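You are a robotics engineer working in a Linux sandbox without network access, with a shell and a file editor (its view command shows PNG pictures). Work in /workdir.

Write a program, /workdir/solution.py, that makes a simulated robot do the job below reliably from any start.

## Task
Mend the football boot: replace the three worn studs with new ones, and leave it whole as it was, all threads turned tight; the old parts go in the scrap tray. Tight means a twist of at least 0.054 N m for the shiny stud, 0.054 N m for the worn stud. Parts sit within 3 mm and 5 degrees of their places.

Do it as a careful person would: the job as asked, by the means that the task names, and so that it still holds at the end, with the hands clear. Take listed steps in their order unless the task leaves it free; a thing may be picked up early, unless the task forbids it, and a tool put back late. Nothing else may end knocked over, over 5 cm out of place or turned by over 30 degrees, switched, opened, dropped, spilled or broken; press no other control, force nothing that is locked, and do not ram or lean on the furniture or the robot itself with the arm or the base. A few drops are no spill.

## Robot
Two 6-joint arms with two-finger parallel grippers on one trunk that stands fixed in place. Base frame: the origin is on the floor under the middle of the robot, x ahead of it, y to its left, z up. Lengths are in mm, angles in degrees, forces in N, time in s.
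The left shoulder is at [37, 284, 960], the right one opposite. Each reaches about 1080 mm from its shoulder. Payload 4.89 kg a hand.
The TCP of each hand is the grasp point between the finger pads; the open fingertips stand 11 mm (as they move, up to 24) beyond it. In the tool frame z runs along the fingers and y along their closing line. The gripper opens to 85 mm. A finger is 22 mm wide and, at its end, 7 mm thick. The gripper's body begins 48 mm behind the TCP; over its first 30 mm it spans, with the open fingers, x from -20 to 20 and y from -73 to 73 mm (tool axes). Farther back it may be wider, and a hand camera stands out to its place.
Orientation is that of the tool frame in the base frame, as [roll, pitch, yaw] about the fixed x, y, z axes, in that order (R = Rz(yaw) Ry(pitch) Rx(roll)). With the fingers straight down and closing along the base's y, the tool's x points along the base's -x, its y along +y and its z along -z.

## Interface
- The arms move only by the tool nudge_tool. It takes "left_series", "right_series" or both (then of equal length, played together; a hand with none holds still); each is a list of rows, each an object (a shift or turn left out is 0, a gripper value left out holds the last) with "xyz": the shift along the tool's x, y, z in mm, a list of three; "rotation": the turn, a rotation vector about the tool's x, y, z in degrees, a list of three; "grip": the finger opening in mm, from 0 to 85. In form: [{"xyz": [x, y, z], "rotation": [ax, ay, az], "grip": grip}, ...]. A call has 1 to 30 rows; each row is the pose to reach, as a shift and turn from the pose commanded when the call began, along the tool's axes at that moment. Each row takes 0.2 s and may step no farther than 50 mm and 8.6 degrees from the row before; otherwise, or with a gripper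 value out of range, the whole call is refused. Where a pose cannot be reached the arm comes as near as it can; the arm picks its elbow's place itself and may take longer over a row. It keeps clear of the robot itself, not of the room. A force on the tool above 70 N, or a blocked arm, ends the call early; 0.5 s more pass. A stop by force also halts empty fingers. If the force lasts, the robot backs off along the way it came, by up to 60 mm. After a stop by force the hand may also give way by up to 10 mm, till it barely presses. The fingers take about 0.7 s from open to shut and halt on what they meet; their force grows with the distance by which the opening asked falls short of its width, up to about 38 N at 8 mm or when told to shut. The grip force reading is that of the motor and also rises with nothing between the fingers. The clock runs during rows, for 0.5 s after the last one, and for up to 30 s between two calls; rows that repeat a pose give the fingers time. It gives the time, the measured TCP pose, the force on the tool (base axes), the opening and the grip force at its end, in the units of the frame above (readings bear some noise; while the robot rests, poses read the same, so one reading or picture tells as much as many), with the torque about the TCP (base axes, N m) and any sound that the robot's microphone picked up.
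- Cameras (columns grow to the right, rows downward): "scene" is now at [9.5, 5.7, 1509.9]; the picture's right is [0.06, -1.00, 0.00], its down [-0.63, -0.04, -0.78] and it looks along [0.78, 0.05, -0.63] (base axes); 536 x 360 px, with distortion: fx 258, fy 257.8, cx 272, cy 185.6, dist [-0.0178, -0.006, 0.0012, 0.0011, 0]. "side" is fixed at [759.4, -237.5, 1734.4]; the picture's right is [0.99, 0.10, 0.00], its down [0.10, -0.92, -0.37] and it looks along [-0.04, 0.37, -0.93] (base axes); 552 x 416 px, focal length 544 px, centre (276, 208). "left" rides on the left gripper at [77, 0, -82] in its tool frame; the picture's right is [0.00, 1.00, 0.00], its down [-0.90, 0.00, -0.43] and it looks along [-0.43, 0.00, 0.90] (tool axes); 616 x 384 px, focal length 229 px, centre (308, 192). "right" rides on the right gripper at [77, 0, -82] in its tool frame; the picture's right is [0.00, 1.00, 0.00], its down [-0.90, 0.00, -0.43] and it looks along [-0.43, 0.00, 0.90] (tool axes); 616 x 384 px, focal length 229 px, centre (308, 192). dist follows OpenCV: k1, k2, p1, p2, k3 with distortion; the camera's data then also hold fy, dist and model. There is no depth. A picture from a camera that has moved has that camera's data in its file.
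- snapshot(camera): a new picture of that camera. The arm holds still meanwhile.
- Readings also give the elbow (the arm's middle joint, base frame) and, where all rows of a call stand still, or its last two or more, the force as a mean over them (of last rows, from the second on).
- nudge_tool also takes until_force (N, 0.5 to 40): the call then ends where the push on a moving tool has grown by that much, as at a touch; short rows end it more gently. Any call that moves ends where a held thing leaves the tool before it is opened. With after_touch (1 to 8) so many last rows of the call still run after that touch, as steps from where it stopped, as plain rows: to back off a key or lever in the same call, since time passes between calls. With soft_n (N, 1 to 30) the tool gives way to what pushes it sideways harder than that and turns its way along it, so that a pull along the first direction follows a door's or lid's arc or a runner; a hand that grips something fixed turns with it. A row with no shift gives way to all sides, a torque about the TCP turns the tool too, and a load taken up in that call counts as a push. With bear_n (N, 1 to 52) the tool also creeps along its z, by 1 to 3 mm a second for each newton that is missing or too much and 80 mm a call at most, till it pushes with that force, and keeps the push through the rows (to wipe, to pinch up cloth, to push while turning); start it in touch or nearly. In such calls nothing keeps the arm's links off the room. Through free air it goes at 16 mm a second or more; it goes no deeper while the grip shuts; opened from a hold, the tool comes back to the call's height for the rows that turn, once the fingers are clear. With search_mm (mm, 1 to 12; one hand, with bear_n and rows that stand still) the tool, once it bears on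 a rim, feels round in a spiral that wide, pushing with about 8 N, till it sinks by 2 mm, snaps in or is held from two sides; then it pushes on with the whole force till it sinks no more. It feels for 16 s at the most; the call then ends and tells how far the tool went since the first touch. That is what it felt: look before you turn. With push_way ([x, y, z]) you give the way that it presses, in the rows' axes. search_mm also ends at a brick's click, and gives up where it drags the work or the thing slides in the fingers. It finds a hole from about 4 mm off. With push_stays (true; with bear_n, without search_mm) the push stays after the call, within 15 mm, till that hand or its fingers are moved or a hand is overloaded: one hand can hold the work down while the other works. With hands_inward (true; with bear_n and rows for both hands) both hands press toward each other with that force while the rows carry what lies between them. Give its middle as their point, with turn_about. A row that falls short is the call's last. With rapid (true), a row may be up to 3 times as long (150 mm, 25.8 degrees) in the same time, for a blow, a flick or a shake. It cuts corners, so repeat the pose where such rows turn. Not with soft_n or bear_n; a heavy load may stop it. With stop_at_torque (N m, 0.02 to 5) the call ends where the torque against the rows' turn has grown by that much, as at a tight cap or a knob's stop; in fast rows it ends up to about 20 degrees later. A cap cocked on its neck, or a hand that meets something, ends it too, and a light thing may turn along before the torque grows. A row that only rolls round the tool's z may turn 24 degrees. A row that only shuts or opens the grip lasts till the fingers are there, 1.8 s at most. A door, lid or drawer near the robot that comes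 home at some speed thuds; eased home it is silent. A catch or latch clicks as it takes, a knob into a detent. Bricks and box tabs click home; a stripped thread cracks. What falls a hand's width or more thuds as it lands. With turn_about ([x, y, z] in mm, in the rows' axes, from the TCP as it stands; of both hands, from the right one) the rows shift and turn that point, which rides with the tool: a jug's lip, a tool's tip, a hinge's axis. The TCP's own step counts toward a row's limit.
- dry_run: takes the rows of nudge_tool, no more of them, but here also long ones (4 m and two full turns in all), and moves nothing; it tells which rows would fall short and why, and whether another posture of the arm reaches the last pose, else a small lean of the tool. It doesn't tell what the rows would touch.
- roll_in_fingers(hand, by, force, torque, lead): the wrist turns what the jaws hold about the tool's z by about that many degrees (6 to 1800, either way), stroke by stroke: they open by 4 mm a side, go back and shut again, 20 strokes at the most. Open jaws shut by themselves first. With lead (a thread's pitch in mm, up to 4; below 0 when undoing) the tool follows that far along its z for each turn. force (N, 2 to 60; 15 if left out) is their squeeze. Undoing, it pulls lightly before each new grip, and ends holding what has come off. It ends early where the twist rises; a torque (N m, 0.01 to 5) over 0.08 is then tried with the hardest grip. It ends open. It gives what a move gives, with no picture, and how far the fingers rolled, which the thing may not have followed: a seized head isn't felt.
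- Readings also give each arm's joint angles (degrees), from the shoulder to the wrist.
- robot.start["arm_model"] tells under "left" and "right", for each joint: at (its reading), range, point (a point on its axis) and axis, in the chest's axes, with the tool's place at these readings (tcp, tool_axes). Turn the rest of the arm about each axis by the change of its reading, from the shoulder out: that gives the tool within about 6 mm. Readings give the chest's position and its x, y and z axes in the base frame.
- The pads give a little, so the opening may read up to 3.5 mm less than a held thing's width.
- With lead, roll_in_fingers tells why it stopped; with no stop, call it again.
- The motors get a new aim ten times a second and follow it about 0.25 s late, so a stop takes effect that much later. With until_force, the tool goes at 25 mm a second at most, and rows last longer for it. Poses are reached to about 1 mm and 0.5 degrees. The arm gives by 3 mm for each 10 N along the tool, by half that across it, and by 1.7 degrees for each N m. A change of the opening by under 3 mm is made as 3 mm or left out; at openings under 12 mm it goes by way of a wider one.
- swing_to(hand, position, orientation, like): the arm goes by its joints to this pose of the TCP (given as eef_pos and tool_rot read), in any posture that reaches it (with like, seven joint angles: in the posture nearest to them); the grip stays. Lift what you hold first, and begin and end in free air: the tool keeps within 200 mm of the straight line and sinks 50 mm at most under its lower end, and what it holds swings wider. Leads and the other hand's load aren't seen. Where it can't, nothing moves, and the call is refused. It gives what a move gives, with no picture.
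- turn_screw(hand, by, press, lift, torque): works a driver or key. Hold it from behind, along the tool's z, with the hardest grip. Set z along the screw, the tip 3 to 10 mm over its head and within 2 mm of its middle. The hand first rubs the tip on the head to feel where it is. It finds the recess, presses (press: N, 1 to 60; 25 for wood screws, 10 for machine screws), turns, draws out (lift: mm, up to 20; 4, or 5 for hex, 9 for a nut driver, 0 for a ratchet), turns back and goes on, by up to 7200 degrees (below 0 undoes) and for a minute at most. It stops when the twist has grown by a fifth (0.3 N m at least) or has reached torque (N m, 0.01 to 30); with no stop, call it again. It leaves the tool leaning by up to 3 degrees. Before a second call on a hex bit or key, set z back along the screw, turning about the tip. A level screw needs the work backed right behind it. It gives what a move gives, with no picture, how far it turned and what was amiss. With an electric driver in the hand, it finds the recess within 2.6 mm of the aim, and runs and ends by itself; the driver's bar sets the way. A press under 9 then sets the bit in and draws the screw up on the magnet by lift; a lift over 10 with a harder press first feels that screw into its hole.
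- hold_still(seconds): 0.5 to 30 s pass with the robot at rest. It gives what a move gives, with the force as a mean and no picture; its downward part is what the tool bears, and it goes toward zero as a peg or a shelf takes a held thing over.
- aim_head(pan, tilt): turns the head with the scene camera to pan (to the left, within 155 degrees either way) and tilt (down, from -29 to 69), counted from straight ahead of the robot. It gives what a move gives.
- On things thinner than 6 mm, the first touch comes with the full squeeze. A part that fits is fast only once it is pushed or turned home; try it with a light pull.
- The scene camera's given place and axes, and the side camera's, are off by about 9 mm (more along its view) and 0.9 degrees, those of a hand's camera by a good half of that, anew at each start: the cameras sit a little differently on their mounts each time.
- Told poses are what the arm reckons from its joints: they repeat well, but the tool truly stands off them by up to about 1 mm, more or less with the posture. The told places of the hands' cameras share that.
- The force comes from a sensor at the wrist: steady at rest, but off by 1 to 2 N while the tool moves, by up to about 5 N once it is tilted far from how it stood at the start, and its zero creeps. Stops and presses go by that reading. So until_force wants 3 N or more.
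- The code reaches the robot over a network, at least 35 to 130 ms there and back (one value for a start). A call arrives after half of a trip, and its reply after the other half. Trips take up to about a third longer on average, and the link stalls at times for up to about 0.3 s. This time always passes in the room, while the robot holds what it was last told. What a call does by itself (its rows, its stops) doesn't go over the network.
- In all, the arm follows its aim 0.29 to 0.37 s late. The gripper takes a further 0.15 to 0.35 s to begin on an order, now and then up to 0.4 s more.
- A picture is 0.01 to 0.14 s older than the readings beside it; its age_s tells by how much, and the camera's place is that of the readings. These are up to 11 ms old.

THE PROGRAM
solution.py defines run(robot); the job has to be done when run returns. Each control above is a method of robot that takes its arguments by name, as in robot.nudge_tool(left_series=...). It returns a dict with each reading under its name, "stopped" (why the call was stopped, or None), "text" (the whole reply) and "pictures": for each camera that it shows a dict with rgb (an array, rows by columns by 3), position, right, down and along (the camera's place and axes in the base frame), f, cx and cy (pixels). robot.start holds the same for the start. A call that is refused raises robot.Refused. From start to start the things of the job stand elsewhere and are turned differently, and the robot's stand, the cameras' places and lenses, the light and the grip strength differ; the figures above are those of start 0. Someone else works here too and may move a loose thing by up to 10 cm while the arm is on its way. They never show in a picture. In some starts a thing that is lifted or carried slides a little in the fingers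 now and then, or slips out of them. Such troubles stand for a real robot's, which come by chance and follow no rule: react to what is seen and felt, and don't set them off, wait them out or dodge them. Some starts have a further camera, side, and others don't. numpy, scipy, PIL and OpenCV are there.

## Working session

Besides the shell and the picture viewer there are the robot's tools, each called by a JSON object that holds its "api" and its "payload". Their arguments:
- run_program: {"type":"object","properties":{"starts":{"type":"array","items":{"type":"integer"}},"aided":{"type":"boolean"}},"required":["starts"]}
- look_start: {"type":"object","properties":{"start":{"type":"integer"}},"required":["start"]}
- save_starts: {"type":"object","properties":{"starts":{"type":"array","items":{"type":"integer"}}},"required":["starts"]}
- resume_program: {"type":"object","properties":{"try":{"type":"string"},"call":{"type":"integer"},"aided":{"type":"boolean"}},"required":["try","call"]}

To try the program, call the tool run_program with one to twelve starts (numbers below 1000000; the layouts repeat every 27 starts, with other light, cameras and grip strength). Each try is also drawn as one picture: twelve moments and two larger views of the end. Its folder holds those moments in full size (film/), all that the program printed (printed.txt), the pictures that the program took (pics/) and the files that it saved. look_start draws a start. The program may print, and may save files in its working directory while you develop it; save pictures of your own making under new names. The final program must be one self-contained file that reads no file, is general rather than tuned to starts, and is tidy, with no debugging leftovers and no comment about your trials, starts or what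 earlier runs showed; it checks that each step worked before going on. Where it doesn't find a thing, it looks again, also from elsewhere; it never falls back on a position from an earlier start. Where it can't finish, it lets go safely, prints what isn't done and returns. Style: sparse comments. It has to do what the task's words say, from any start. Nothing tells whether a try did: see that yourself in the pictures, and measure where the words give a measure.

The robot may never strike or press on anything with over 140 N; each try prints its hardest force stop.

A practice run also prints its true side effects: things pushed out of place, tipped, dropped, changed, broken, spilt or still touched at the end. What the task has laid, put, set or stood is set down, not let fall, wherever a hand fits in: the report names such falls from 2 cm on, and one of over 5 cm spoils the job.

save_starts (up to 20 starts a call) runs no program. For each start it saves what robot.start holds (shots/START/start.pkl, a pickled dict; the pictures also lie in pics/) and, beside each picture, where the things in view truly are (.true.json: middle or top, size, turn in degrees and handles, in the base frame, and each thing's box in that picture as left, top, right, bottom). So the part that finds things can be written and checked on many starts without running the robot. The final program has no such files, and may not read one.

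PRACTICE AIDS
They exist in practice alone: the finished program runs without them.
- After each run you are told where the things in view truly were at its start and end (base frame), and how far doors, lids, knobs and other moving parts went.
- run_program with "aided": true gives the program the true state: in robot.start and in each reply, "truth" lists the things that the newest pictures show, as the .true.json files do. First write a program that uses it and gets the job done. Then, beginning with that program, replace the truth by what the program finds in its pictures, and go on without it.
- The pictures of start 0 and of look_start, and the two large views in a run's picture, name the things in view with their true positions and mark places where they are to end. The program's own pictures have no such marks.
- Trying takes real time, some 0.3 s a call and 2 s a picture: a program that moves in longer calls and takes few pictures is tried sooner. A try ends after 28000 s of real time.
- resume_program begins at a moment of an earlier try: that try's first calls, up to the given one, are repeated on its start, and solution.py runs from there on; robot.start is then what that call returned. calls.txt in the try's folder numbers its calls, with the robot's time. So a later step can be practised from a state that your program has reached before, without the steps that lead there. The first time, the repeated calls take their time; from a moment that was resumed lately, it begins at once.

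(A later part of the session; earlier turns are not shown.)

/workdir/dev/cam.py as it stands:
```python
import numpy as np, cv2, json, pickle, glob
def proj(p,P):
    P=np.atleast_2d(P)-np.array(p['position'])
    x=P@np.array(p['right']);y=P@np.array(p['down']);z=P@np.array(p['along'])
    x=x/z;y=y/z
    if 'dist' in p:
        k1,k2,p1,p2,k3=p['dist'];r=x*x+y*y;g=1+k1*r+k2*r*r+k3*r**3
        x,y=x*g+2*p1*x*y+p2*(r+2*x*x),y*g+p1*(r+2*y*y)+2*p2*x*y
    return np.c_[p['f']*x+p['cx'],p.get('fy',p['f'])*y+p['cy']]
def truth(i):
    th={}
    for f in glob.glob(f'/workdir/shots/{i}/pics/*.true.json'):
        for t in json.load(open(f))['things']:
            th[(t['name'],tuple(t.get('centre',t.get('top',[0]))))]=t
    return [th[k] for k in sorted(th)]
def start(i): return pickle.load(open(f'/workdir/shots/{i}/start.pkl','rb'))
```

{"api": "resume_program", "payload": {"try": "runs/004_start0", "call": 14, "aided": true}}

```text
start 0: the program ran to its end; ended at 317 s after 79 calls; force stops 0; side effects: worn0 is still touched; picture: runs/006_start0/film.png
truly, at the start (base frame, mm): shiny stud middle [826.0, -146.0, 749.0], turned -169.0 degrees; shiny stud middle [716.0, 35.0, 909.0], turned 0.0 degrees; shiny stud middle [831.0, -14.0, 909.0], turned 0.0 degrees; shiny stud middle [860.0, -143.0, 749.0], turned 176.0 degrees; shiny stud middle [819.0, -56.0, 751.0], turned 109.0 degrees; shiny stud middle [891.0, 41.0, 909.0], turned 0.0 degrees; worn stud middle [716.0, -6.0, 906.0], turned 0.0 degrees; worn stud middle [831.0, 44.0, 906.0], turned 0.0 degrees; worn stud middle [891.0, -13.0, 906.0], turned 0.0 degrees; scrap tray top [818.0, 155.0, 745.0], turned 0.0 degrees; navy cream jar middle [673.0, 263.0, 761.0], turned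 -90.0 degrees
truly, at the end (base frame, mm): shiny stud middle [826.0, -146.0, 749.0], turned -169.0 degrees; shiny stud middle [714.0, 30.0, 909.0], turned 2.0 degrees; shiny stud middle [831.0, -16.0, 909.0], turned 2.0 degrees; shiny stud middle [860.0, -143.0, 749.0], turned 176.0 degrees; shiny stud middle [818.0, -58.0, 750.0], turned 86.0 degrees; shiny stud middle [889.0, 41.0, 909.0], turned 2.0 degrees; worn stud middle [716.0, -11.0, 908.0], turned -124.0 degrees; worn stud middle [829.0, 42.0, 906.0], turned 2.0 degrees; worn stud middle [891.0, -13.0, 906.0], turned 2.0 degrees; scrap tray top [818.0, 155.0, 745.0], turned 0.0 degrees; football boot middle [817.0, 13.0, 822.0], turned 2.0 degrees; stud rack middle [818.0, -105.0, 751.0], turned 0.0 degrees; scrap tray middle [818.0, 155.0, 754.0], turned 0.0 degrees; black cream jar middle [752.0, -236.0, 769.0], turned 0.0 degrees; brown cream jar middle [674.0, -236.0, 769.0], turned 0.0 degrees; dauber brush middle [818.0, -233.0, 787.0], turned -90.0 degrees
0, 0.1, 68.4] [-0.2, -0.4, 0.2] [0.04, -0.03, 0.0] 16.0 25.1 None 
still  t=264.6 [716.4, -5.5, 930.3] [-180.0, 0.1, 65.5] [-0.5, -0.2, 0.2] [0.04, -0.1, -0.01] 16.0 24.5 None 
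still  t=267.2 [716.5, -5.5, 930.3] [-180.0, 0.1, 62.6] [-0.2, -0.1, 0.2] [0.03, -0.03, -0.01] 16.0 24.7 None 
    [('w', [716.0, -6.0, 909.0], -90.0, 0)]
still  t=269.8 [716.5, -5.5, 930.3] [-180.0, 0.1, 59.7] [-0.7, -0.2, 0.3] [0.02, -0.11, 0.0] 16.0 25.0 None 
still  t=272.4 [716.5, -5.5, 930.3] [180.0, 0.1, 56.5] [-0.1, 0.1, 0.4] [-0.01, -0.04, -0.01] 16.0 25.0 None 
still  t=275.0 [716.5, -5.5, 930.3] [-180.0, 0.1, 53.7] [0.0, 0.0, 0.2] [0.02, -0.03, 0.0] 16.0 24.7 None 
still  t=277.5 [716.5, -5.5, 930.3] [180.0, 0.1, 50.4] [-0.2, -0.1, 0.6] [0.02, -0.05, 0.0] 16.0 24.6 None 
still  t=280.1 [716.5, -5.5, 930.3] [180.0, 0.1, 47.5] [-0.1, -0.3, -0.3] [0.03, -0.03, 0.0] 16.0 25.2 None 
still  t=282.6 [716.5, -5.5, 930.3] [180.0, 0.1, 44.7] [-0.4, -0.7, 0.3] [0.11, -0.08, -0.01] 16.0 24.6 None 
still  t=285.2 [716.5, -5.6, 930.3] [-180.0, 0.1, 41.5] [-0.2, 0.2, 0.3] [-0.01, -0.04, 0.0] 16.0 24.3 None 
still  t=287.8 [716.6, -5.6, 930.3] [-180.0, 0.1, 38.7] [0.0, 0.1, 0.3] [-0.03, -0.02, -0.01] 16.0 24.8 None 
still  t=290.3 [716.6, -5.6, 930.3] [180.0, 0.1, 35.4] [-0.2, -0.1, -0.1] [0.01, -0.05, 0.0] 16.0 25.0 None 
still  t=292.9 [716.6, -5.6, 930.3] [-180.0, 0.1, 32.5] [-0.1, 0.5, 0.2] [-0.04, -0.02, 0.0] 16.0 24.5 None 
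    [('w', [716.0, -6.0, 908.0], -120.0, 0)]
still  t=295.6 [716.6, -5.6, 930.2] [180.0, 0.1, 29.8] [0.5, -0.3, -0.1] [0.02, 0.06, 0.01] 16.0 24.9 None 
still  t=298.1 [716.6, -5.7, 930.2] [-179.9, 0.0, 26.9] [0.4, 2.2, 0.1] [0.11, 0.02, -0.01] 16.0 25.0 None 
still  t=300.7 [716.6, -5.7, 930.2] [-179.8, 0.0, 26.9] [0.3, 2.2, 0.4] [0.12, -0.01, -0.01] 16.0 24.8 None 
still  t=303.3 [716.6, -5.8, 930.2] [-179.8, 0.0, 27.0] [0.4, 4.9, 0.4] [0.11, -0.03, -0.01] 16.0 24.4 None 
still  t=305.8 [716.6, -6.0, 930.2] [-179.3, -0.1, 26.6] [-2.4, 6.7, 0.3] [0.11, 0.02, -0.03] 16.0 24.9 None 
still  t=308.4 [716.6, -6.1, 930.2] [-179.2, -0.2, 26.7] [-2.3, 9.1, 0.1] [0.15, 0.0, -0.02] 16.0 24.6 None 
still  t=310.9 [716.6, -6.8, 930.5] [-178.7, -0.1, 26.3] [-5.2, 9.8, -0.1] [0.22, 0.06, -0.01] 16.0 24.6 None 
still  t=313.5 [716.6, -7.5, 930.6] [-178.6, -0.2, 26.3] [-5.5, 10.3, -0.4] [0.22, 0.04, -0.01] 16.0 24.4 None 
still  t=316.1 [716.5, -8.8, 930.5] [-178.6, -0.3, 26.3] [-5.3, 10.7, 0.3] [0.26, 0.03, -0.04] 16.0 25.3 None 
    [('w', [716.0, -11.0, 908.0], -124.0, 0)]
```

```bash
cd /workdir && cat $(ls -d runs/* | tail -1)/printed.txt
```

```text
in  t=203.3 [716.0, -5.8, 934.4] [180.0, 0.2, -10.7] [1.0, 1.3, -0.4] [0.03, 0.02, 0.0] 16.0 37.7 None 
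open  t=204.6 [716.0, -5.8, 934.5] [179.9, 0.2, -10.7] [-0.2, -0.2, 0.3] [0.03, -0.03, 0.0] 25.6 0.0 None 
wound  t=206.9 [716.3, -5.8, 931.9] [-179.8, 0.0, -70.8] [-0.2, 0.1, 0.5] [-0.01, -0.05, 0.01] 25.6 0.1 None 
grip  t=208.9 [716.2, -5.8, 931.8] [-179.9, 0.0, -70.8] [-0.1, 0.2, 0.3] [-0.03, -0.04, 0.0] 16.0 21.7 None 
turn  t=212.4 [716.1, -5.8, 931.4] [179.9, -0.2, 49.3] [-0.4, 0.2, -0.1] [-0.02, 0.0, 0.0] 16.0 22.5 None 
back  t=215.8 [716.2, -5.7, 931.6] [-180.0, 0.1, -70.7] [-0.4, 0.1, 0.0] [-0.01, -0.06, -0.01] 26.0 0.1 None 
grip  t=218.1 [716.2, -5.6, 931.7] [-179.9, 0.1, -70.8] [-0.2, -0.1, 0.5] [0.02, -0.04, -0.02] 16.0 22.1 None 
turn  t=222.8 [716.1, -5.8, 931.1] [180.0, 0.0, 49.3] [0.0, -0.1, 0.2] [0.03, -0.06, 0.0] 16.0 22.1 None 
back  t=226.2 [716.3, -5.9, 931.3] [-180.0, -0.1, -70.7] [0.0, 0.2, -0.3] [-0.02, -0.01, 0.0] 26.0 0.0 None 
grip  t=227.7 [716.3, -5.9, 931.4] [-180.0, -0.1, -70.7] [-0.4, 0.3, -0.1] [-0.05, -0.07, 0.0] 16.0 24.6 None 
turn  t=230.9 [716.5, -5.6, 930.7] [-179.9, 0.0, 49.6] [-0.1, -0.3, 0.0] [0.04, -0.07, -0.01] 16.0 24.9 None 
back  t=234.2 [716.5, -6.0, 930.9] [-179.6, 0.1, -70.4] [-0.1, 0.0, 0.0] [-0.01, -0.02, -0.02] 26.0 0.0 None 
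grip  t=235.5 [716.3, -6.0, 930.8] [-179.7, 0.1, -70.5] [-0.3, 0.0, 0.0] [-0.01, 0.0, -0.02] 16.0 25.1 None 
turn  t=239.7 [716.3, -5.5, 930.4] [-180.0, 0.1, 92.4] [0.6, 0.2, -0.2] [0.01, 0.0, -0.01] 16.0 24.4 stopped in row 11 (right hand): the torque grew by the amount asked; the commanded pose is now the measured one stopped in row 11 (rig
wall 44.479127168655396
    [('w', [716.0, -6.0, 909.0], -57.0, 0)]
still  t=241.4 [716.3, -5.5, 930.4] [-180.0, 0.1, 92.4] [-0.2, -0.1, -0.2] [0.01, -0.01, 0.0] 16.0 24.8 None 
    [('w', [716.0, -6.0, 909.0], -60.0, 0)]
still  t=244.1 [716.3, -5.5, 930.4] [-180.0, 0.1, 89.5] [-0.4, -0.5, 0.1] [0.07, -0.05, 0.0] 16.0 24.7 None 
still  t=246.7 [716.4, -5.5, 930.4] [180.0, 0.1, 86.6] [-0.4, 0.0, 0.0] [0.02, -0.07, 0.01] 16.0 24.9 None 
still  t=249.2 [716.4, -5.5, 930.4] [180.0, 0.1, 83.4] [-0.2, -0.1, 0.0] [0.03, -0.05, 0.01] 16.0 25.0 None 
still  t=251.8 [716.4, -5.5, 930.4] [-180.0, 0.1, 80.4] [-0.4, -0.2, 0.2] [0.03, -0.09, 0.02] 16.0 24.8 None 
still  t=254.4 [716.4, -5.5, 930.4] [180.0, 0.1, 77.5] [-0.4, -0.3, 0.3] [0.05, -0.09, 0.0] 16.0 24.1 None 
still  t=256.9 [716.4, -5.5, 930.3] [180.0, 0.1, 74.8] [-0.4, -0.3, 0.5] [0.05, -0.07, 0.0] 16.0 25.0 None 
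still  t=259.5 [716.4, -5.5, 930.3] [-180.0, 0.1, 71.7] [-0.2, 0.0, 0.0] [0.01, -0.04, 0.0] 16.0 24.6 None 
still  t=262.0 [716.4, -5.5, 930.3] [180.0, 0.1, 68.4] [-0.2, -0.4, 0.2] [0.04, -0.03, 0.0] 16.0 25.1 None 
still  t=264.6 [716.4, -5.5, 930.3] [-180.0, 0.1, 65.5] [-0.5, -0.2, 0.2] [0.04, -0.1, -0.01] 16.0 24.5 None 
still  t=267.2 [716.5, -5.5, 930.3] [-180.0, 0.1, 62.6] [-0.2, -0.1, 0.2] [0.03, -0.03, -0.01] 16.0 24.7 None 
    [('w', [716.0, -6.0, 909.0], -90.0, 0)]
still  t=269.8 [716.5, -5.5, 930.3] [-180.0, 0.1, 59.7] [-0.7, -0.2, 0.3] [0.02, -0.11, 0.0] 16.0 25.0 None 
still  t=272.4 [716.5, -5.5, 930.3] [180.0, 0.1, 56.5] [-0.1, 0.1, 0.4] [-0.01, -0.04, -0.01] 16.0 25.0 None 
still  t=275.0 [716.5, -5.5, 930.3] [-180.0, 0.1, 53.7] [0.0, 0.0, 0.2] [0.02, -0.03, 0.0] 16.0 24.7 None 
still  t=277.5 [716.5, -5.5, 930.3] [180.0, 0.1, 50.4] [-0.2, -0.1, 0.6] [0.02, -0.05, 0.0] 16.0 24.6 None 
still  t=280.1 [716.5, -5.5, 930.3] [180.0, 0.1, 47.5] [-0.1, -0.3, -0.3] [0.03, -0.03, 0.0] 16.0 25.2 None 
still  t=282.6 [716.5, -5.5, 930.3] [180.0, 0.1, 44.7] [-0.4, -0.7, 0.3] [0.11, -0.08, -0.01] 16.0 24.6 None 
still  t=285.2 [716.5, -5.6, 930.3] [-180.0, 0.1, 41.5] [-0.2, 0.2, 0.3] [-0.01, -0.04, 0.0] 16.0 24.3 None 
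still  t=287.8 [716.6, -5.6, 930.3] [-180.0, 0.1, 38.7] [0.0, 0.1, 0.3] [-0.03, -0.02, -0.01] 16.0 24.8 None 
still  t=290.3 [716.6, -5.6, 930.3] [180.0, 0.1, 35.4] [-0.2, -0.1, -0.1] [0.01, -0.05, 0.0] 16.0 25.0 None 
still  t=292.9 [716.6, -5.6, 930.3] [-180.0, 0.1, 32.5] [-0.1, 0.5, 0.2] [-0.04, -0.02, 0.0] 16.0 24.5 None 
    [('w', [716.0, -6.0, 908.0], -120.0, 0)]
still  t=295.6 [716.6, -5.6, 930.2] [180.0, 0.1, 29.8] [0.5, -0.3, -0.1] [0.02, 0.06, 0.01] 16.0 24.9 None 
still  t=298.1 [716.6, -5.7, 930.2] [-179.9, 0.0, 26.9] [0.4, 2.2, 0.1] [0.11, 0.02, -0.01] 16.0 25.0 None 
still  t=300.7 [716.6, -5.7, 930.2] [-179.8, 0.0, 26.9] [0.3, 2.2, 0.4] [0.12, -0.01, -0.01] 16.0 24.8 None 
still  t=303.3 [716.6, -5.8, 930.2] [-179.8, 0.0, 27.0] [0.4, 4.9, 0.4] [0.11, -0.03, -0.01] 16.0 24.4 None 
still  t=305.8 [716.6, -6.0, 930.2] [-179.3, -0.1, 26.6] [-2.4, 6.7, 0.3] [0.11, 0.02, -0.03] 16.0 24.9 None 
still  t=308.4 [716.6, -6.1, 930.2] [-179.2, -0.2, 26.7] [-2.3, 9.1, 0.1] [0.15, 0.0, -0.02] 16.0 24.6 None 
still  t=310.9 [716.6, -6.8, 930.5] [-178.7, -0.1, 26.3] [-5.2, 9.8, -0.1] [0.22, 0.06, -0.01] 16.0 24.6 None 
still  t=313.5 [716.6, -7.5, 930.6] [-178.6, -0.2, 26.3] [-5.5, 10.3, -0.4] [0.22, 0.04, -0.01] 16.0 24.4 None 
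still  t=316.1 [716.5, -8.8, 930.5] [-178.6, -0.3, 26.3] [-5.3, 10.7, 0.3] [0.26, 0.03, -0.04] 16.0 25.3 None 
    [('w', [716.0, -11.0, 908.0], -124.0, 0)]
```

```bash
cd /workdir && mkdir -p src && cat > src/a_core.py <<'E'
"""Replaces the worn studs of a football boot that stands, sole up, on its last."""
import itertools

import cv2
import numpy as np
from scipy import ndimage
from scipy.optimize import least_squares
from scipy.spatial.transform import Rotation

UP = np.array([0.0, 0.0, 1.0])


class Trouble(Exception):
    """A step did not work."""


# ---------------------------------------------------------------- geometry

def turn(axis, degrees):
    return Rotation.from_rotvec(np.asarray(axis, float) * degrees, degrees=True).as_matrix()


def unit(v):
    return v / np.linalg.norm(v, axis=-1, keepdims=True)


def heading(degrees):
    return np.array([np.cos(np.radians(degrees)), np.sin(np.radians(degrees)), 0.0])


def bearing(v):
    return float(np.degrees(np.arctan2(v[1], v[0])))


def angle_between(Ra, Rb):
    return float(np.degrees(np.arccos(np.clip((np.sum(Ra * Rb) - 1) / 2, -1, 1))))


def hand_axes(yaw, pitch=0.0, roll=0.0):
    """Fingers down, the camera on the side opposite to heading(yaw); pitch tips the fingers toward that heading."""
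    return turn(UP, yaw) @ turn([0, 1, 0], -pitch) @ turn([1, 0, 0], roll) @ np.diag([-1.0, 1.0, -1.0])


def fingertip(opening):
    """How far the fingertips stand beyond the TCP; they move on an arc."""
    return float(np.sqrt(57.5 ** 2 - (opening / 2 - 5.7) ** 2) - 33.0)


# ---------------------------------------------------------------- arms

class Arm:
    """One arm: its kinematics, and the pose that it was last told."""

    def __init__(self, robot, side):
        self.robot, self.side = robot, side
        model = robot.start["arm_model"][side]
        joint, axis = np.array(model["point"]), np.array(model["axis"])
        self.base = joint[0] + robot.start["chest position"]
        across = axis[1]
        in_plane = lambda v: np.linalg.norm(v - across * (v @ across))
        self.upper, self.fore = in_plane(joint[3] - joint[1]), in_plane(joint[4] - joint[3])
        self.offset = (joint[5] - joint[0]) @ across
        tool_z = np.array(model["tool_axes"][2])
        self.hand = (model["tcp"] - joint[5]) @ tool_z
        self.link = abs((joint[6] - joint[5]) @ axis[5])
        self.roll_limit = model["range"][6][1]
        self.lens = np.zeros(6)
        self.calibrated = False
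        self.read(robot.start)
        self.grip = self.width
        self.sync()

    def read(self, reply):
        self.reply = reply
        self.at = np.array(reply[self.side + "_eef_pos"], float)
        self.axes = Rotation.from_euler("xyz", reply[self.side + "_tool_rot"], degrees=True).as_matrix()
        self.force = np.array(reply[self.side + "_contact_force"], float)
        self.torque = np.array(reply[self.side + "_wrist_torque"], float)
        self.width = reply[self.side + "_width"]

    def sync(self):
        self.p, self.R = self.at.copy(), self.axes.copy()

    def posture(self, p, R):
        """Angles (swing, pitch, side, roll), spare reach in mm, and the two wrist joints' places."""
        z = R[:, 2]
        wrist = p - self.hand * z
        d = wrist - self.base
        swing = np.arctan2(d[1], d[0]) - np.arcsin(np.clip(self.offset / np.hypot(d[0], d[1]), -1, 1))
        out, across = heading(np.degrees(swing)), heading(np.degrees(swing) + 90)
        pitch = np.arctan2(z @ out, -z[2])
        link = np.cos(pitch) * out + np.sin(pitch) * UP
        roll = np.arctan2(link @ R[:, 1], -link @ R[:, 0])
        inner = wrist - self.link * link - self.offset * across
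        spare = self.upper + self.fore - np.linalg.norm(inner - self.base)
        return np.degrees([swing, pitch, np.arcsin(z @ across), roll]), spare, (wrist, inner)

    def reaches(self, p, R, spare=12.0, roll_spare=6.0):
        angles, left, _ = self.posture(p, R)
        return left > spare and abs(angles[2]) < 62 and -45 < angles[1] < 95 and abs(angles[3]) < self.roll_limit - roll_spare

    def line(self, start, goal, step=40.0, swing=7.5):
        """Poses on a straight line, turning the way that the wrist's joints allow."""
        a, b = self.posture(*start)[0], self.posture(*goal)[0]
        made = lambda q: hand_axes(q[0], q[1], q[2]) @ turn(UP, q[3])
        n = int(np.ceil(max(np.linalg.norm(goal[0] - start[0]) / step, 1e-6)))
        while True:
            poses = [(start[0] + (goal[0] - start[0]) * k / n, made(a + (b - a) * k / n)) for k in range(n + 1)]
            worst = max(angle_between(poses[k][1], poses[k + 1][1]) for k in range(n))
            if worst <= swing:
                return poses[1:-1] + [goal]
            n = max(n + 1, int(n * worst / swing))

    def play(self, poses, **options):
        """Runs (place, axes[, opening]) rows; returns why they stopped, or None."""
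        for first in range(0, len(poses), 30):
            part, rows = poses[first:first + 30], []
            for pose in part:
                row = {"xyz": (self.R.T @ (pose[0] - self.p)).tolist(),
                       "rotation": Rotation.from_matrix(self.R.T @ pose[1]).as_rotvec(degrees=True).tolist()}
                if len(pose) > 2:
                    row["grip"] = self.grip = float(pose[2])
                rows.append(row)
            self.read(self.robot.nudge_tool(**{self.side + "_series": rows}, **options))
            if self.reply["stopped"]:
                self.sync()
                return self.reply["stopped"]
            self.p, self.R = part[-1][0].copy(), part[-1][1].copy()
        return None

    def set_grip(self, opening):
        return self.play([(self.p, self.R, opening)])

    def rest(self, seconds=0.6):
        self.read(self.robot.hold_still(seconds=seconds))

    def look(self):
        return View(self.robot.snapshot(camera=self.side)["pictures"][self.side], self)


# ---------------------------------------------------------------- cameras

class View:
    """A picture with its camera; a hand's camera is corrected by its arm's calibration."""

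    def __init__(self, picture, arm=None):
        self.rgb, self.arm = picture["rgb"], arm
        self.told_place = np.array(picture["position"], float)
        told = np.array([picture["right"], picture["down"], picture["along"]], float).T
        self.told_axes = Rotation.from_matrix(told).as_matrix()
        self.focal = np.array([picture["f"], picture.get("fy", picture["f"])])
        self.centre = np.array([picture["cx"], picture["cy"]]) - 0.5
        self.dist = picture.get("dist")
        self.aim(arm.lens if arm else np.zeros(6))
        if arm:
            self.tool, self.opening = (arm.at.copy(), arm.axes.copy()), arm.width

    def aim(self, lens):
        self.place = self.told_place + self.told_axes @ lens[:3]
        self.axes = self.told_axes @ Rotation.from_rotvec(lens[3:], degrees=True).as_matrix()

    def pixels(self, points):
        local = (points - self.place) @ self.axes
        return local[..., :2] / np.maximum(local[..., 2:], 1e-3) * self.focal + self.centre

    def rays(self, pixels):
        flat = (np.asarray(pixels, float) - self.centre) / self.focal
        if self.dist is not None:
            flat = cv2.undistortPoints(flat.reshape(-1, 1, 2), np.eye(3), np.array(self.dist, float)).reshape(flat.shape)
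        return unit(np.concatenate([flat, np.ones_like(flat[..., :1])], -1) @ self.axes.T)

    def on_plane(self, pixels, z):
        rays = self.rays(pixels)
        return self.place + rays * ((z - self.place[2]) / np.minimum(rays[..., 2:], -1e-3))
E
python3 - <<'E'
import sys; sys.path.insert(0,'/workdir/dev')
from cam import *
exec(open('/workdir/src/a_core.py').read())
class Rb: pass
for i in (0,1,16):
    r=Rb(); r.start=start(i)
    for s in ('left','right'):
        a=Arm(r,s); print(s,a.base,[round(float(x),1) for x in (a.upper,a.fore,a.offset,a.hand,a.link)],np.round(a.posture(a.p,a.R)[0],1),round(a.posture(a.p,a.R)[1]),r.start[s+'_joint angles'])
L=pickle.load(open('/workdir/runs/003_start0/log.pkl','rb'))
r.start=start(0); a=Arm(r,'right')
for l in L:
    a.read(l['state']); a.sync(); q,sp,w=a.posture(a.p,a.R)
    print(np.round(q,1),round(sp,1),l['state']['right_joint angles'], angle_between(hand_axes(q[0],q[1],q[2])@turn(UP,q[3]),a.R))
E
```

```text
left [ 59.8 420.1 959.9] [425.0, 392.0, -134.0, 242.0, 100.1] [-9.7 -0.   0.  -9.6] 229 [9.7, -0.1, 0.0, 88.1, 87.9, 90.0, 9.6]
right [  59.8 -419.9  959.9] [425.0, 391.9, 134.0, 242.1, 100.0] [ 9.5  0.1 -0.   9.6] 197 [9.5, 0.2, 0.0, 81.4, 81.7, 90.0, 9.5]
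left [ 59.8 420.1 960.1] [425.0, 391.9, -134.0, 242.1, 100.0] [-3.5  0.1  0.  -3.4] 230 [3.5, 2.2, 0.0, 88.2, 90.6, 90.1, 3.4]
right [  59.8 -419.9  960.1] [425.0, 391.9, 134.0, 242.1, 100.1] [19.2 -0.  -0.  19.2] 207 [19.2, 10.1, 0.0, 83.5, 93.7, 90.0, 19.2]
left [ 59.8 420.2 960. ] [425.0, 392.0, -134.0, 242.1, 100.1] [-31.3  -0.    0.  -31.3] 185 [31.3, 10.1, 0.0, 78.9, 88.9, 90.0, 31.3]
right [  59.8 -419.8  960. ] [425.0, 392.0, 134.0, 242.0, 100.0] [-33.3  -0.    0.  -33.3] 355 [-33.3, -20.3, 0.0, 111.2, 90.9, 90.0, -33.3]
[13.8  0.1  0.1 13.9] 84.3 [13.8, 37.9, 0.0, 52.6, 90.6, 90.0, 13.9] 0.0
[11.7  0.1 -0.  11.8] 92.0 [11.7, 44.1, 0.0, 55.1, 99.3, 90.0, 11.8] 0.0
[10.  -0.1  0.   9.6] 86.8 [10.0, 53.3, 0.0, 53.4, 106.5, 90.0, 9.6] 0.0
[10.  -0.1  0.  10.1] 92.9 [10.0, 57.0, 0.0, 55.4, 112.3, 90.0, 10.1] 1.2074182697257333e-06
[ 10.   0.  -0. -80.] 93.3 [10.0, 57.0, 0.0, 55.4, 112.4, 90.0, -80.0] 0.0
[ 10.    0.   -0.  -79.9] 95.1 [10.0, 58.3, 0.0, 56.0, 114.3, 90.0, -79.9] 0.0
[ 10.    0.   -0.  -79.9] 95.1 [10.0, 58.3, 0.0, 56.0, 114.3, 90.0, -79.9] 0.0
[ 10.    0.   -0.  -79.9] 45.1 [10.0, 50.2, 0.0, 38.5, 88.7, 90.0, -79.9] 0.0
[ 20.5  -0.1  -0.2 -69.7] 7.4 [20.5, 65.0, 0.0, 15.8, 80.7, 90.2, -69.7] 0.0
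[ 22.4   0.3   0.2 -67.5] -0.4 [22.4, 73.6, 0.0, 1.5, 75.4, 89.8, -67.5] 0.0
[ 22.3  -0.1  -0.1 -67.6] 117.2 [22.3, 42.5, 0.0, 62.3, 104.6, 90.0, -67.5] 0.0
[ -3.5  -3.6  44.7 -94.9] 171.9 [-3.4, 43.4, 0.0, 75.9, 115.8, 45.3, -94.8] 0.0
[ -3.5  -3.6  44.7 -94.9] 171.9 [-3.4, 43.4, 0.0, 75.9, 115.8, 45.3, -94.8] 0.0
```

```bash
cd /workdir && cat > dev/t1.py <<'E'
import sys; sys.path.insert(0,'/workdir/dev')
from cam import *; from mont import mont
exec(open('/workdir/src/a_core.py').read())
for i in range(0,30):
    s=start(i); T=truth(i)
    st=np.array([t['centre'] for t in T if 'stud' in t['name'] and 'rack' not in t['name'] and t['centre'][2]>850]); c=st.mean(0); c[2]=898
    tr=[t['top'] for t in T if t['name']=='scrap tray' and 'top' in t][0]
    yaw=[t['yaw'] for t in T if t['name']=='worn stud'][0]
    out=[]
    for cam in ('scene','right'):
        p=s['pictures'][cam]; hsv=cv2.cvtColor(cv2.blur(p['rgb'],(3,3)),cv2.COLOR_RGB2HSV)
        for P in (c-heading(yaw)*40,tr,c+turn(UP,yaw)@[-140,-110,-157],c+turn(UP,yaw)@[28,-120,-137]):
            u=np.round(proj(p,P)[0]).astype(int)
            out.append('%13s'%(','.join(map(str,hsv[np.clip(u[1],0,359),np.clip(u[0],0,535)]))))
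    print(i,*out)
E
python3 dev/t1.py
```

```text
0     8,198,180     1,194,137   110,106,116    16,142,163     110,17,45      0,42,110   109,124,121    18,130,177
1     8,196,186     2,188,121   110,116,134    17,136,175      135,5,98     7,179,161   110,124,130    17,140,162
2     9,204,190     2,197,141   109,115,113    16,145,123     9,201,199     9,204,166   109,119,124    17,141,139
3     8,186,199     1,178,143   110,129,136    17,116,182    127,20,115     1,183,145   110,130,124    16,125,190
4     8,202,213     2,192,187    111,95,131    15,152,189     8,204,196     2,194,175   111,107,122    16,151,172
5     8,195,188     2,194,141   110,114,112    17,138,189       5,18,86     2,189,165   110,108,123    16,155,191
6     8,190,228     1,183,171   109,119,156     16,95,151      150,3,97      5,59,152   109,120,140     17,53,179
7     9,200,209     2,191,120   108,112,107    18,138,183      11,99,49     2,182,137    109,90,105    16,151,235
8     8,193,227     1,185,168   110,126,148    17,133,144     9,194,238     8,194,226   109,127,154    16,132,141
9     8,197,177     2,195,119   109,110,102    16,148,160      12,28,45     8,202,188   109,108,128    17,145,194
10     8,200,237     2,196,183   110,108,149    16,136,161     9,204,223     9,200,212   109,120,149    17,146,152
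11     8,198,209     2,192,150   111,110,128    16,146,182     170,20,38     2,189,151   110,118,123    17,144,174
12     8,191,187     1,183,139   108,130,118     18,94,155      20,24,32     2,189,147   109,123,112    17,139,169
13     8,190,183     1,184,148   110,126,128    16,130,159     8,192,175     4,140,142   111,134,124    16,133,148
14     8,205,203     2,201,165    109,96,111    16,151,172     8,199,205     8,206,213   109,107,119    18,145,183
15     7,188,213     1,177,147   111,121,147    16,116,183    107,40,103     6,154,103   109,148,124    19,115,140
16     8,195,170     1,187,143   111,107,107    16,147,153     8,198,197     8,187,153   109,124,113    18,137,153
17     8,193,176     2,189,139   109,129,115    18,126,138     8,203,197     8,204,171   109,112,121    17,141,155
18     8,196,190     2,194,138   109,118,108    18,137,171      30,14,37     2,176,145   108,121,114    19,133,182
19     8,196,204     2,192,161   110,116,141    16,126,168      6,125,59     8,207,163   110,111,122    17,147,160
20     8,207,218     2,203,157    108,99,121    16,158,139     8,210,210     9,212,194    108,92,108      17,38,95
21     8,194,200     1,186,145   110,123,133    17,136,175     130,7,108     8,206,136   110,122,140    18,134,189
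22     8,198,185     2,186,104   111,109,124     13,93,131      6,165,68     8,201,190   111,126,130    17,134,165
23     8,191,182     1,185,120   111,126,121    15,103,131      15,11,47     5,169,143   109,116,125    17,135,177
24     8,197,166     2,193,127   110,109,108    16,147,154      23,26,39     2,172,110   108,118,106    17,153,123
25     8,199,191     2,195,149   109,109,124    17,144,166     8,200,204     8,203,217   109,109,138    17,143,186
26     8,194,216     2,190,185   109,109,133    16,116,191      12,14,93     8,204,181   109,116,110    17,149,149
27     8,200,214     2,190,138   110,103,121    16,148,188     105,16,63     7,189,142   109,125,120    19,125,177
28     8,189,227     1,185,146   110,128,149    18,123,181     8,196,195     8,194,179   110,128,126    17,132,153
29     9,203,240     2,196,185    110,98,120    16,153,150     8,201,246     8,197,189   110,108,132    16,145,153
```

```bash
cd /workdir && cat > dev/hooks.py <<'E'

import pickle, time
LOG=[]
class Spy:
    def __init__(s, robot): s.r=robot; s.start=robot.start; s.Refused=robot.Refused; s.last=robot.start; s.tag=''
    def __getattr__(s, name):
        f=getattr(s.r,name)
        def g(**k):
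            o=f(**k)
            if name=='snapshot':
                c=k['camera']; pic=dict(o['pictures'][c])
                LOG.append(dict(tag=s.tag,cam=c,pic=pic,truth=o.get('truth'),state={a:b for a,b in s.last.items() if a not in('pictures','truth','arm_model')}))
            elif name!='dry_run': s.last=o
            return o
        return g
def dump(robot):
    pickle.dump(LOG,open('log.pkl','wb'))
    pickle.dump({k:v for k,v in robot.start.items()},open('start.pkl','wb'))
def brief(a):
    o=a.reply
    std=('time','left_','right_','chest','head pan','right joints','left joints')
    extra=[l for l in o['text'].split('\n') if not l.startswith(std)]
    return ' t=%s %s %s F%s T%s w%s g%s %s'%(o.get('time'),a.at,o[a.side+'_tool_rot'],a.force,a.torque,a.width,o[a.side+'_finger_force'],' | '.join(extra)[:150])
def studs(o):
    return [(t['name'][0],t['centre'],t['yaw'],t['tilt']) for t in o['truth'] if 'stud' in t['name'] and 'rack' not in t['name']]
E
cat > dev/e5.py <<'E'

def find_sole(view, z):
    hsv = cv2.cvtColor(cv2.blur(view.rgb, (3, 3)), cv2.COLOR_RGB2HSV)
    mask = cv2.inRange(hsv, (5, 150, 100), (12, 255, 255))
    mask = cv2.morphologyEx(mask, cv2.MORPH_OPEN, np.ones((3, 3), np.uint8))
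    best = None
    for c in cv2.findContours(mask, cv2.RETR_EXTERNAL, cv2.CHAIN_APPROX_NONE)[0]:
        if len(c) < 40: continue
        o = view.on_plane(c[:, 0], z)[:, :2].astype(np.float32)
        m = cv2.moments(o)
        if best is None or m['m00'] > best[0]:
            best = (m['m00'], np.array([m['m10'] / m['m00'], m['m01'] / m['m00'], z]), np.degrees(0.5 * np.arctan2(2 * m['mu11'], m['mu20'] - m['mu02'])))
    return best

def view_pose(target, D, R):
    local = np.array([77., 0, -82]) + D * np.array([-np.sin(np.radians(10)), 0, np.cos(np.radians(10))])
    return target - R @ local, R

def run(robot):
    robot = Spy(robot); t0=time.time()
    L, Rr = Arm(robot, 'left'), Arm(robot, 'right')
    area, c, yaw = find_sole(View(robot.start['pictures']['scene']), 898)
    print(area, c, yaw)
    def go(a, pose):
        a.sync(); print(a.play(a.line((a.p, a.R), pose) + [pose]) or '', end=''); a.sync()
    park = lambda a: (a.base * [1, .9, 0] + [420, 0, 1150], hand_axes(0))
    go(L, park(L))
    def calib(a):
        hd = bearing(c - a.base)
        for az, lean, spin in [(0, 35, 0), (-50, 30, 10), (-30, 18, 60), (0, 25, 120), (10,15,60), (50, 30, -10), (30, 18, -60), (0, 25, -120)]:
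            for more in range(0, 30, 4):
                pose = view_pose(c, 280, hand_axes(hd + az, lean + more) @ turn(UP, spin))
                if a.reaches(*pose): break
            else:
                print('no', az, lean, spin); continue
            go(a, pose); robot.tag = 'cal'; a.look()
    calib(Rr)
    B = turn(UP, yaw)
    a = Rr
    rack = c + B @ [0, -115, -150]
    for off, az, lean, spin in [((0, 0), 0, 5, 0), ((70, 0), 0, 5, 0), ((-60, 0), 0, 0, 0), ((0, 0), 90, 15, 0), ((0, 20), 0, 0, 120), ((40, -20), 0, 0, -100), ((0,0),0,30,0)]:
        for more in range(0, 30, 4):
            R = turn(heading(bearing(rack - a.base) - 90), more) @ hand_axes(yaw + az, lean) @ turn(UP, spin)
            p, R = view_pose(rack + B @ [*off, 0], 280, R)
            p = p - R[:, 2] * max(0, (950 - p[2]) / -R[2, 2])
            if a.reaches(p, R): break
        go(a, (p, R)); robot.tag = 'rack'; a.look()
    go(a, (a.p + [-100, 0, 100], a.R))
    if abs(c[1] - 15) < 25 and robot.start['left_eef_pos'][0] > 521 and robot.start['left_eef_pos'][0] < 522:
        for w in (85, 30):
          for sp in (0, 90):
            go(a, (np.array([520, -80, 1000.]), hand_axes(sp))); a.set_grip(w)
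            go(L, (np.array([520, 120, 1040.]), hand_axes(-90, 65))); robot.tag = 'hand'; L.look()
    print('wall', time.time() - t0, robot.last['time'])
    dump(robot)
E
cat src/a_core.py dev/hooks.py dev/e5.py > solution.py
```

```text
(no output)
```

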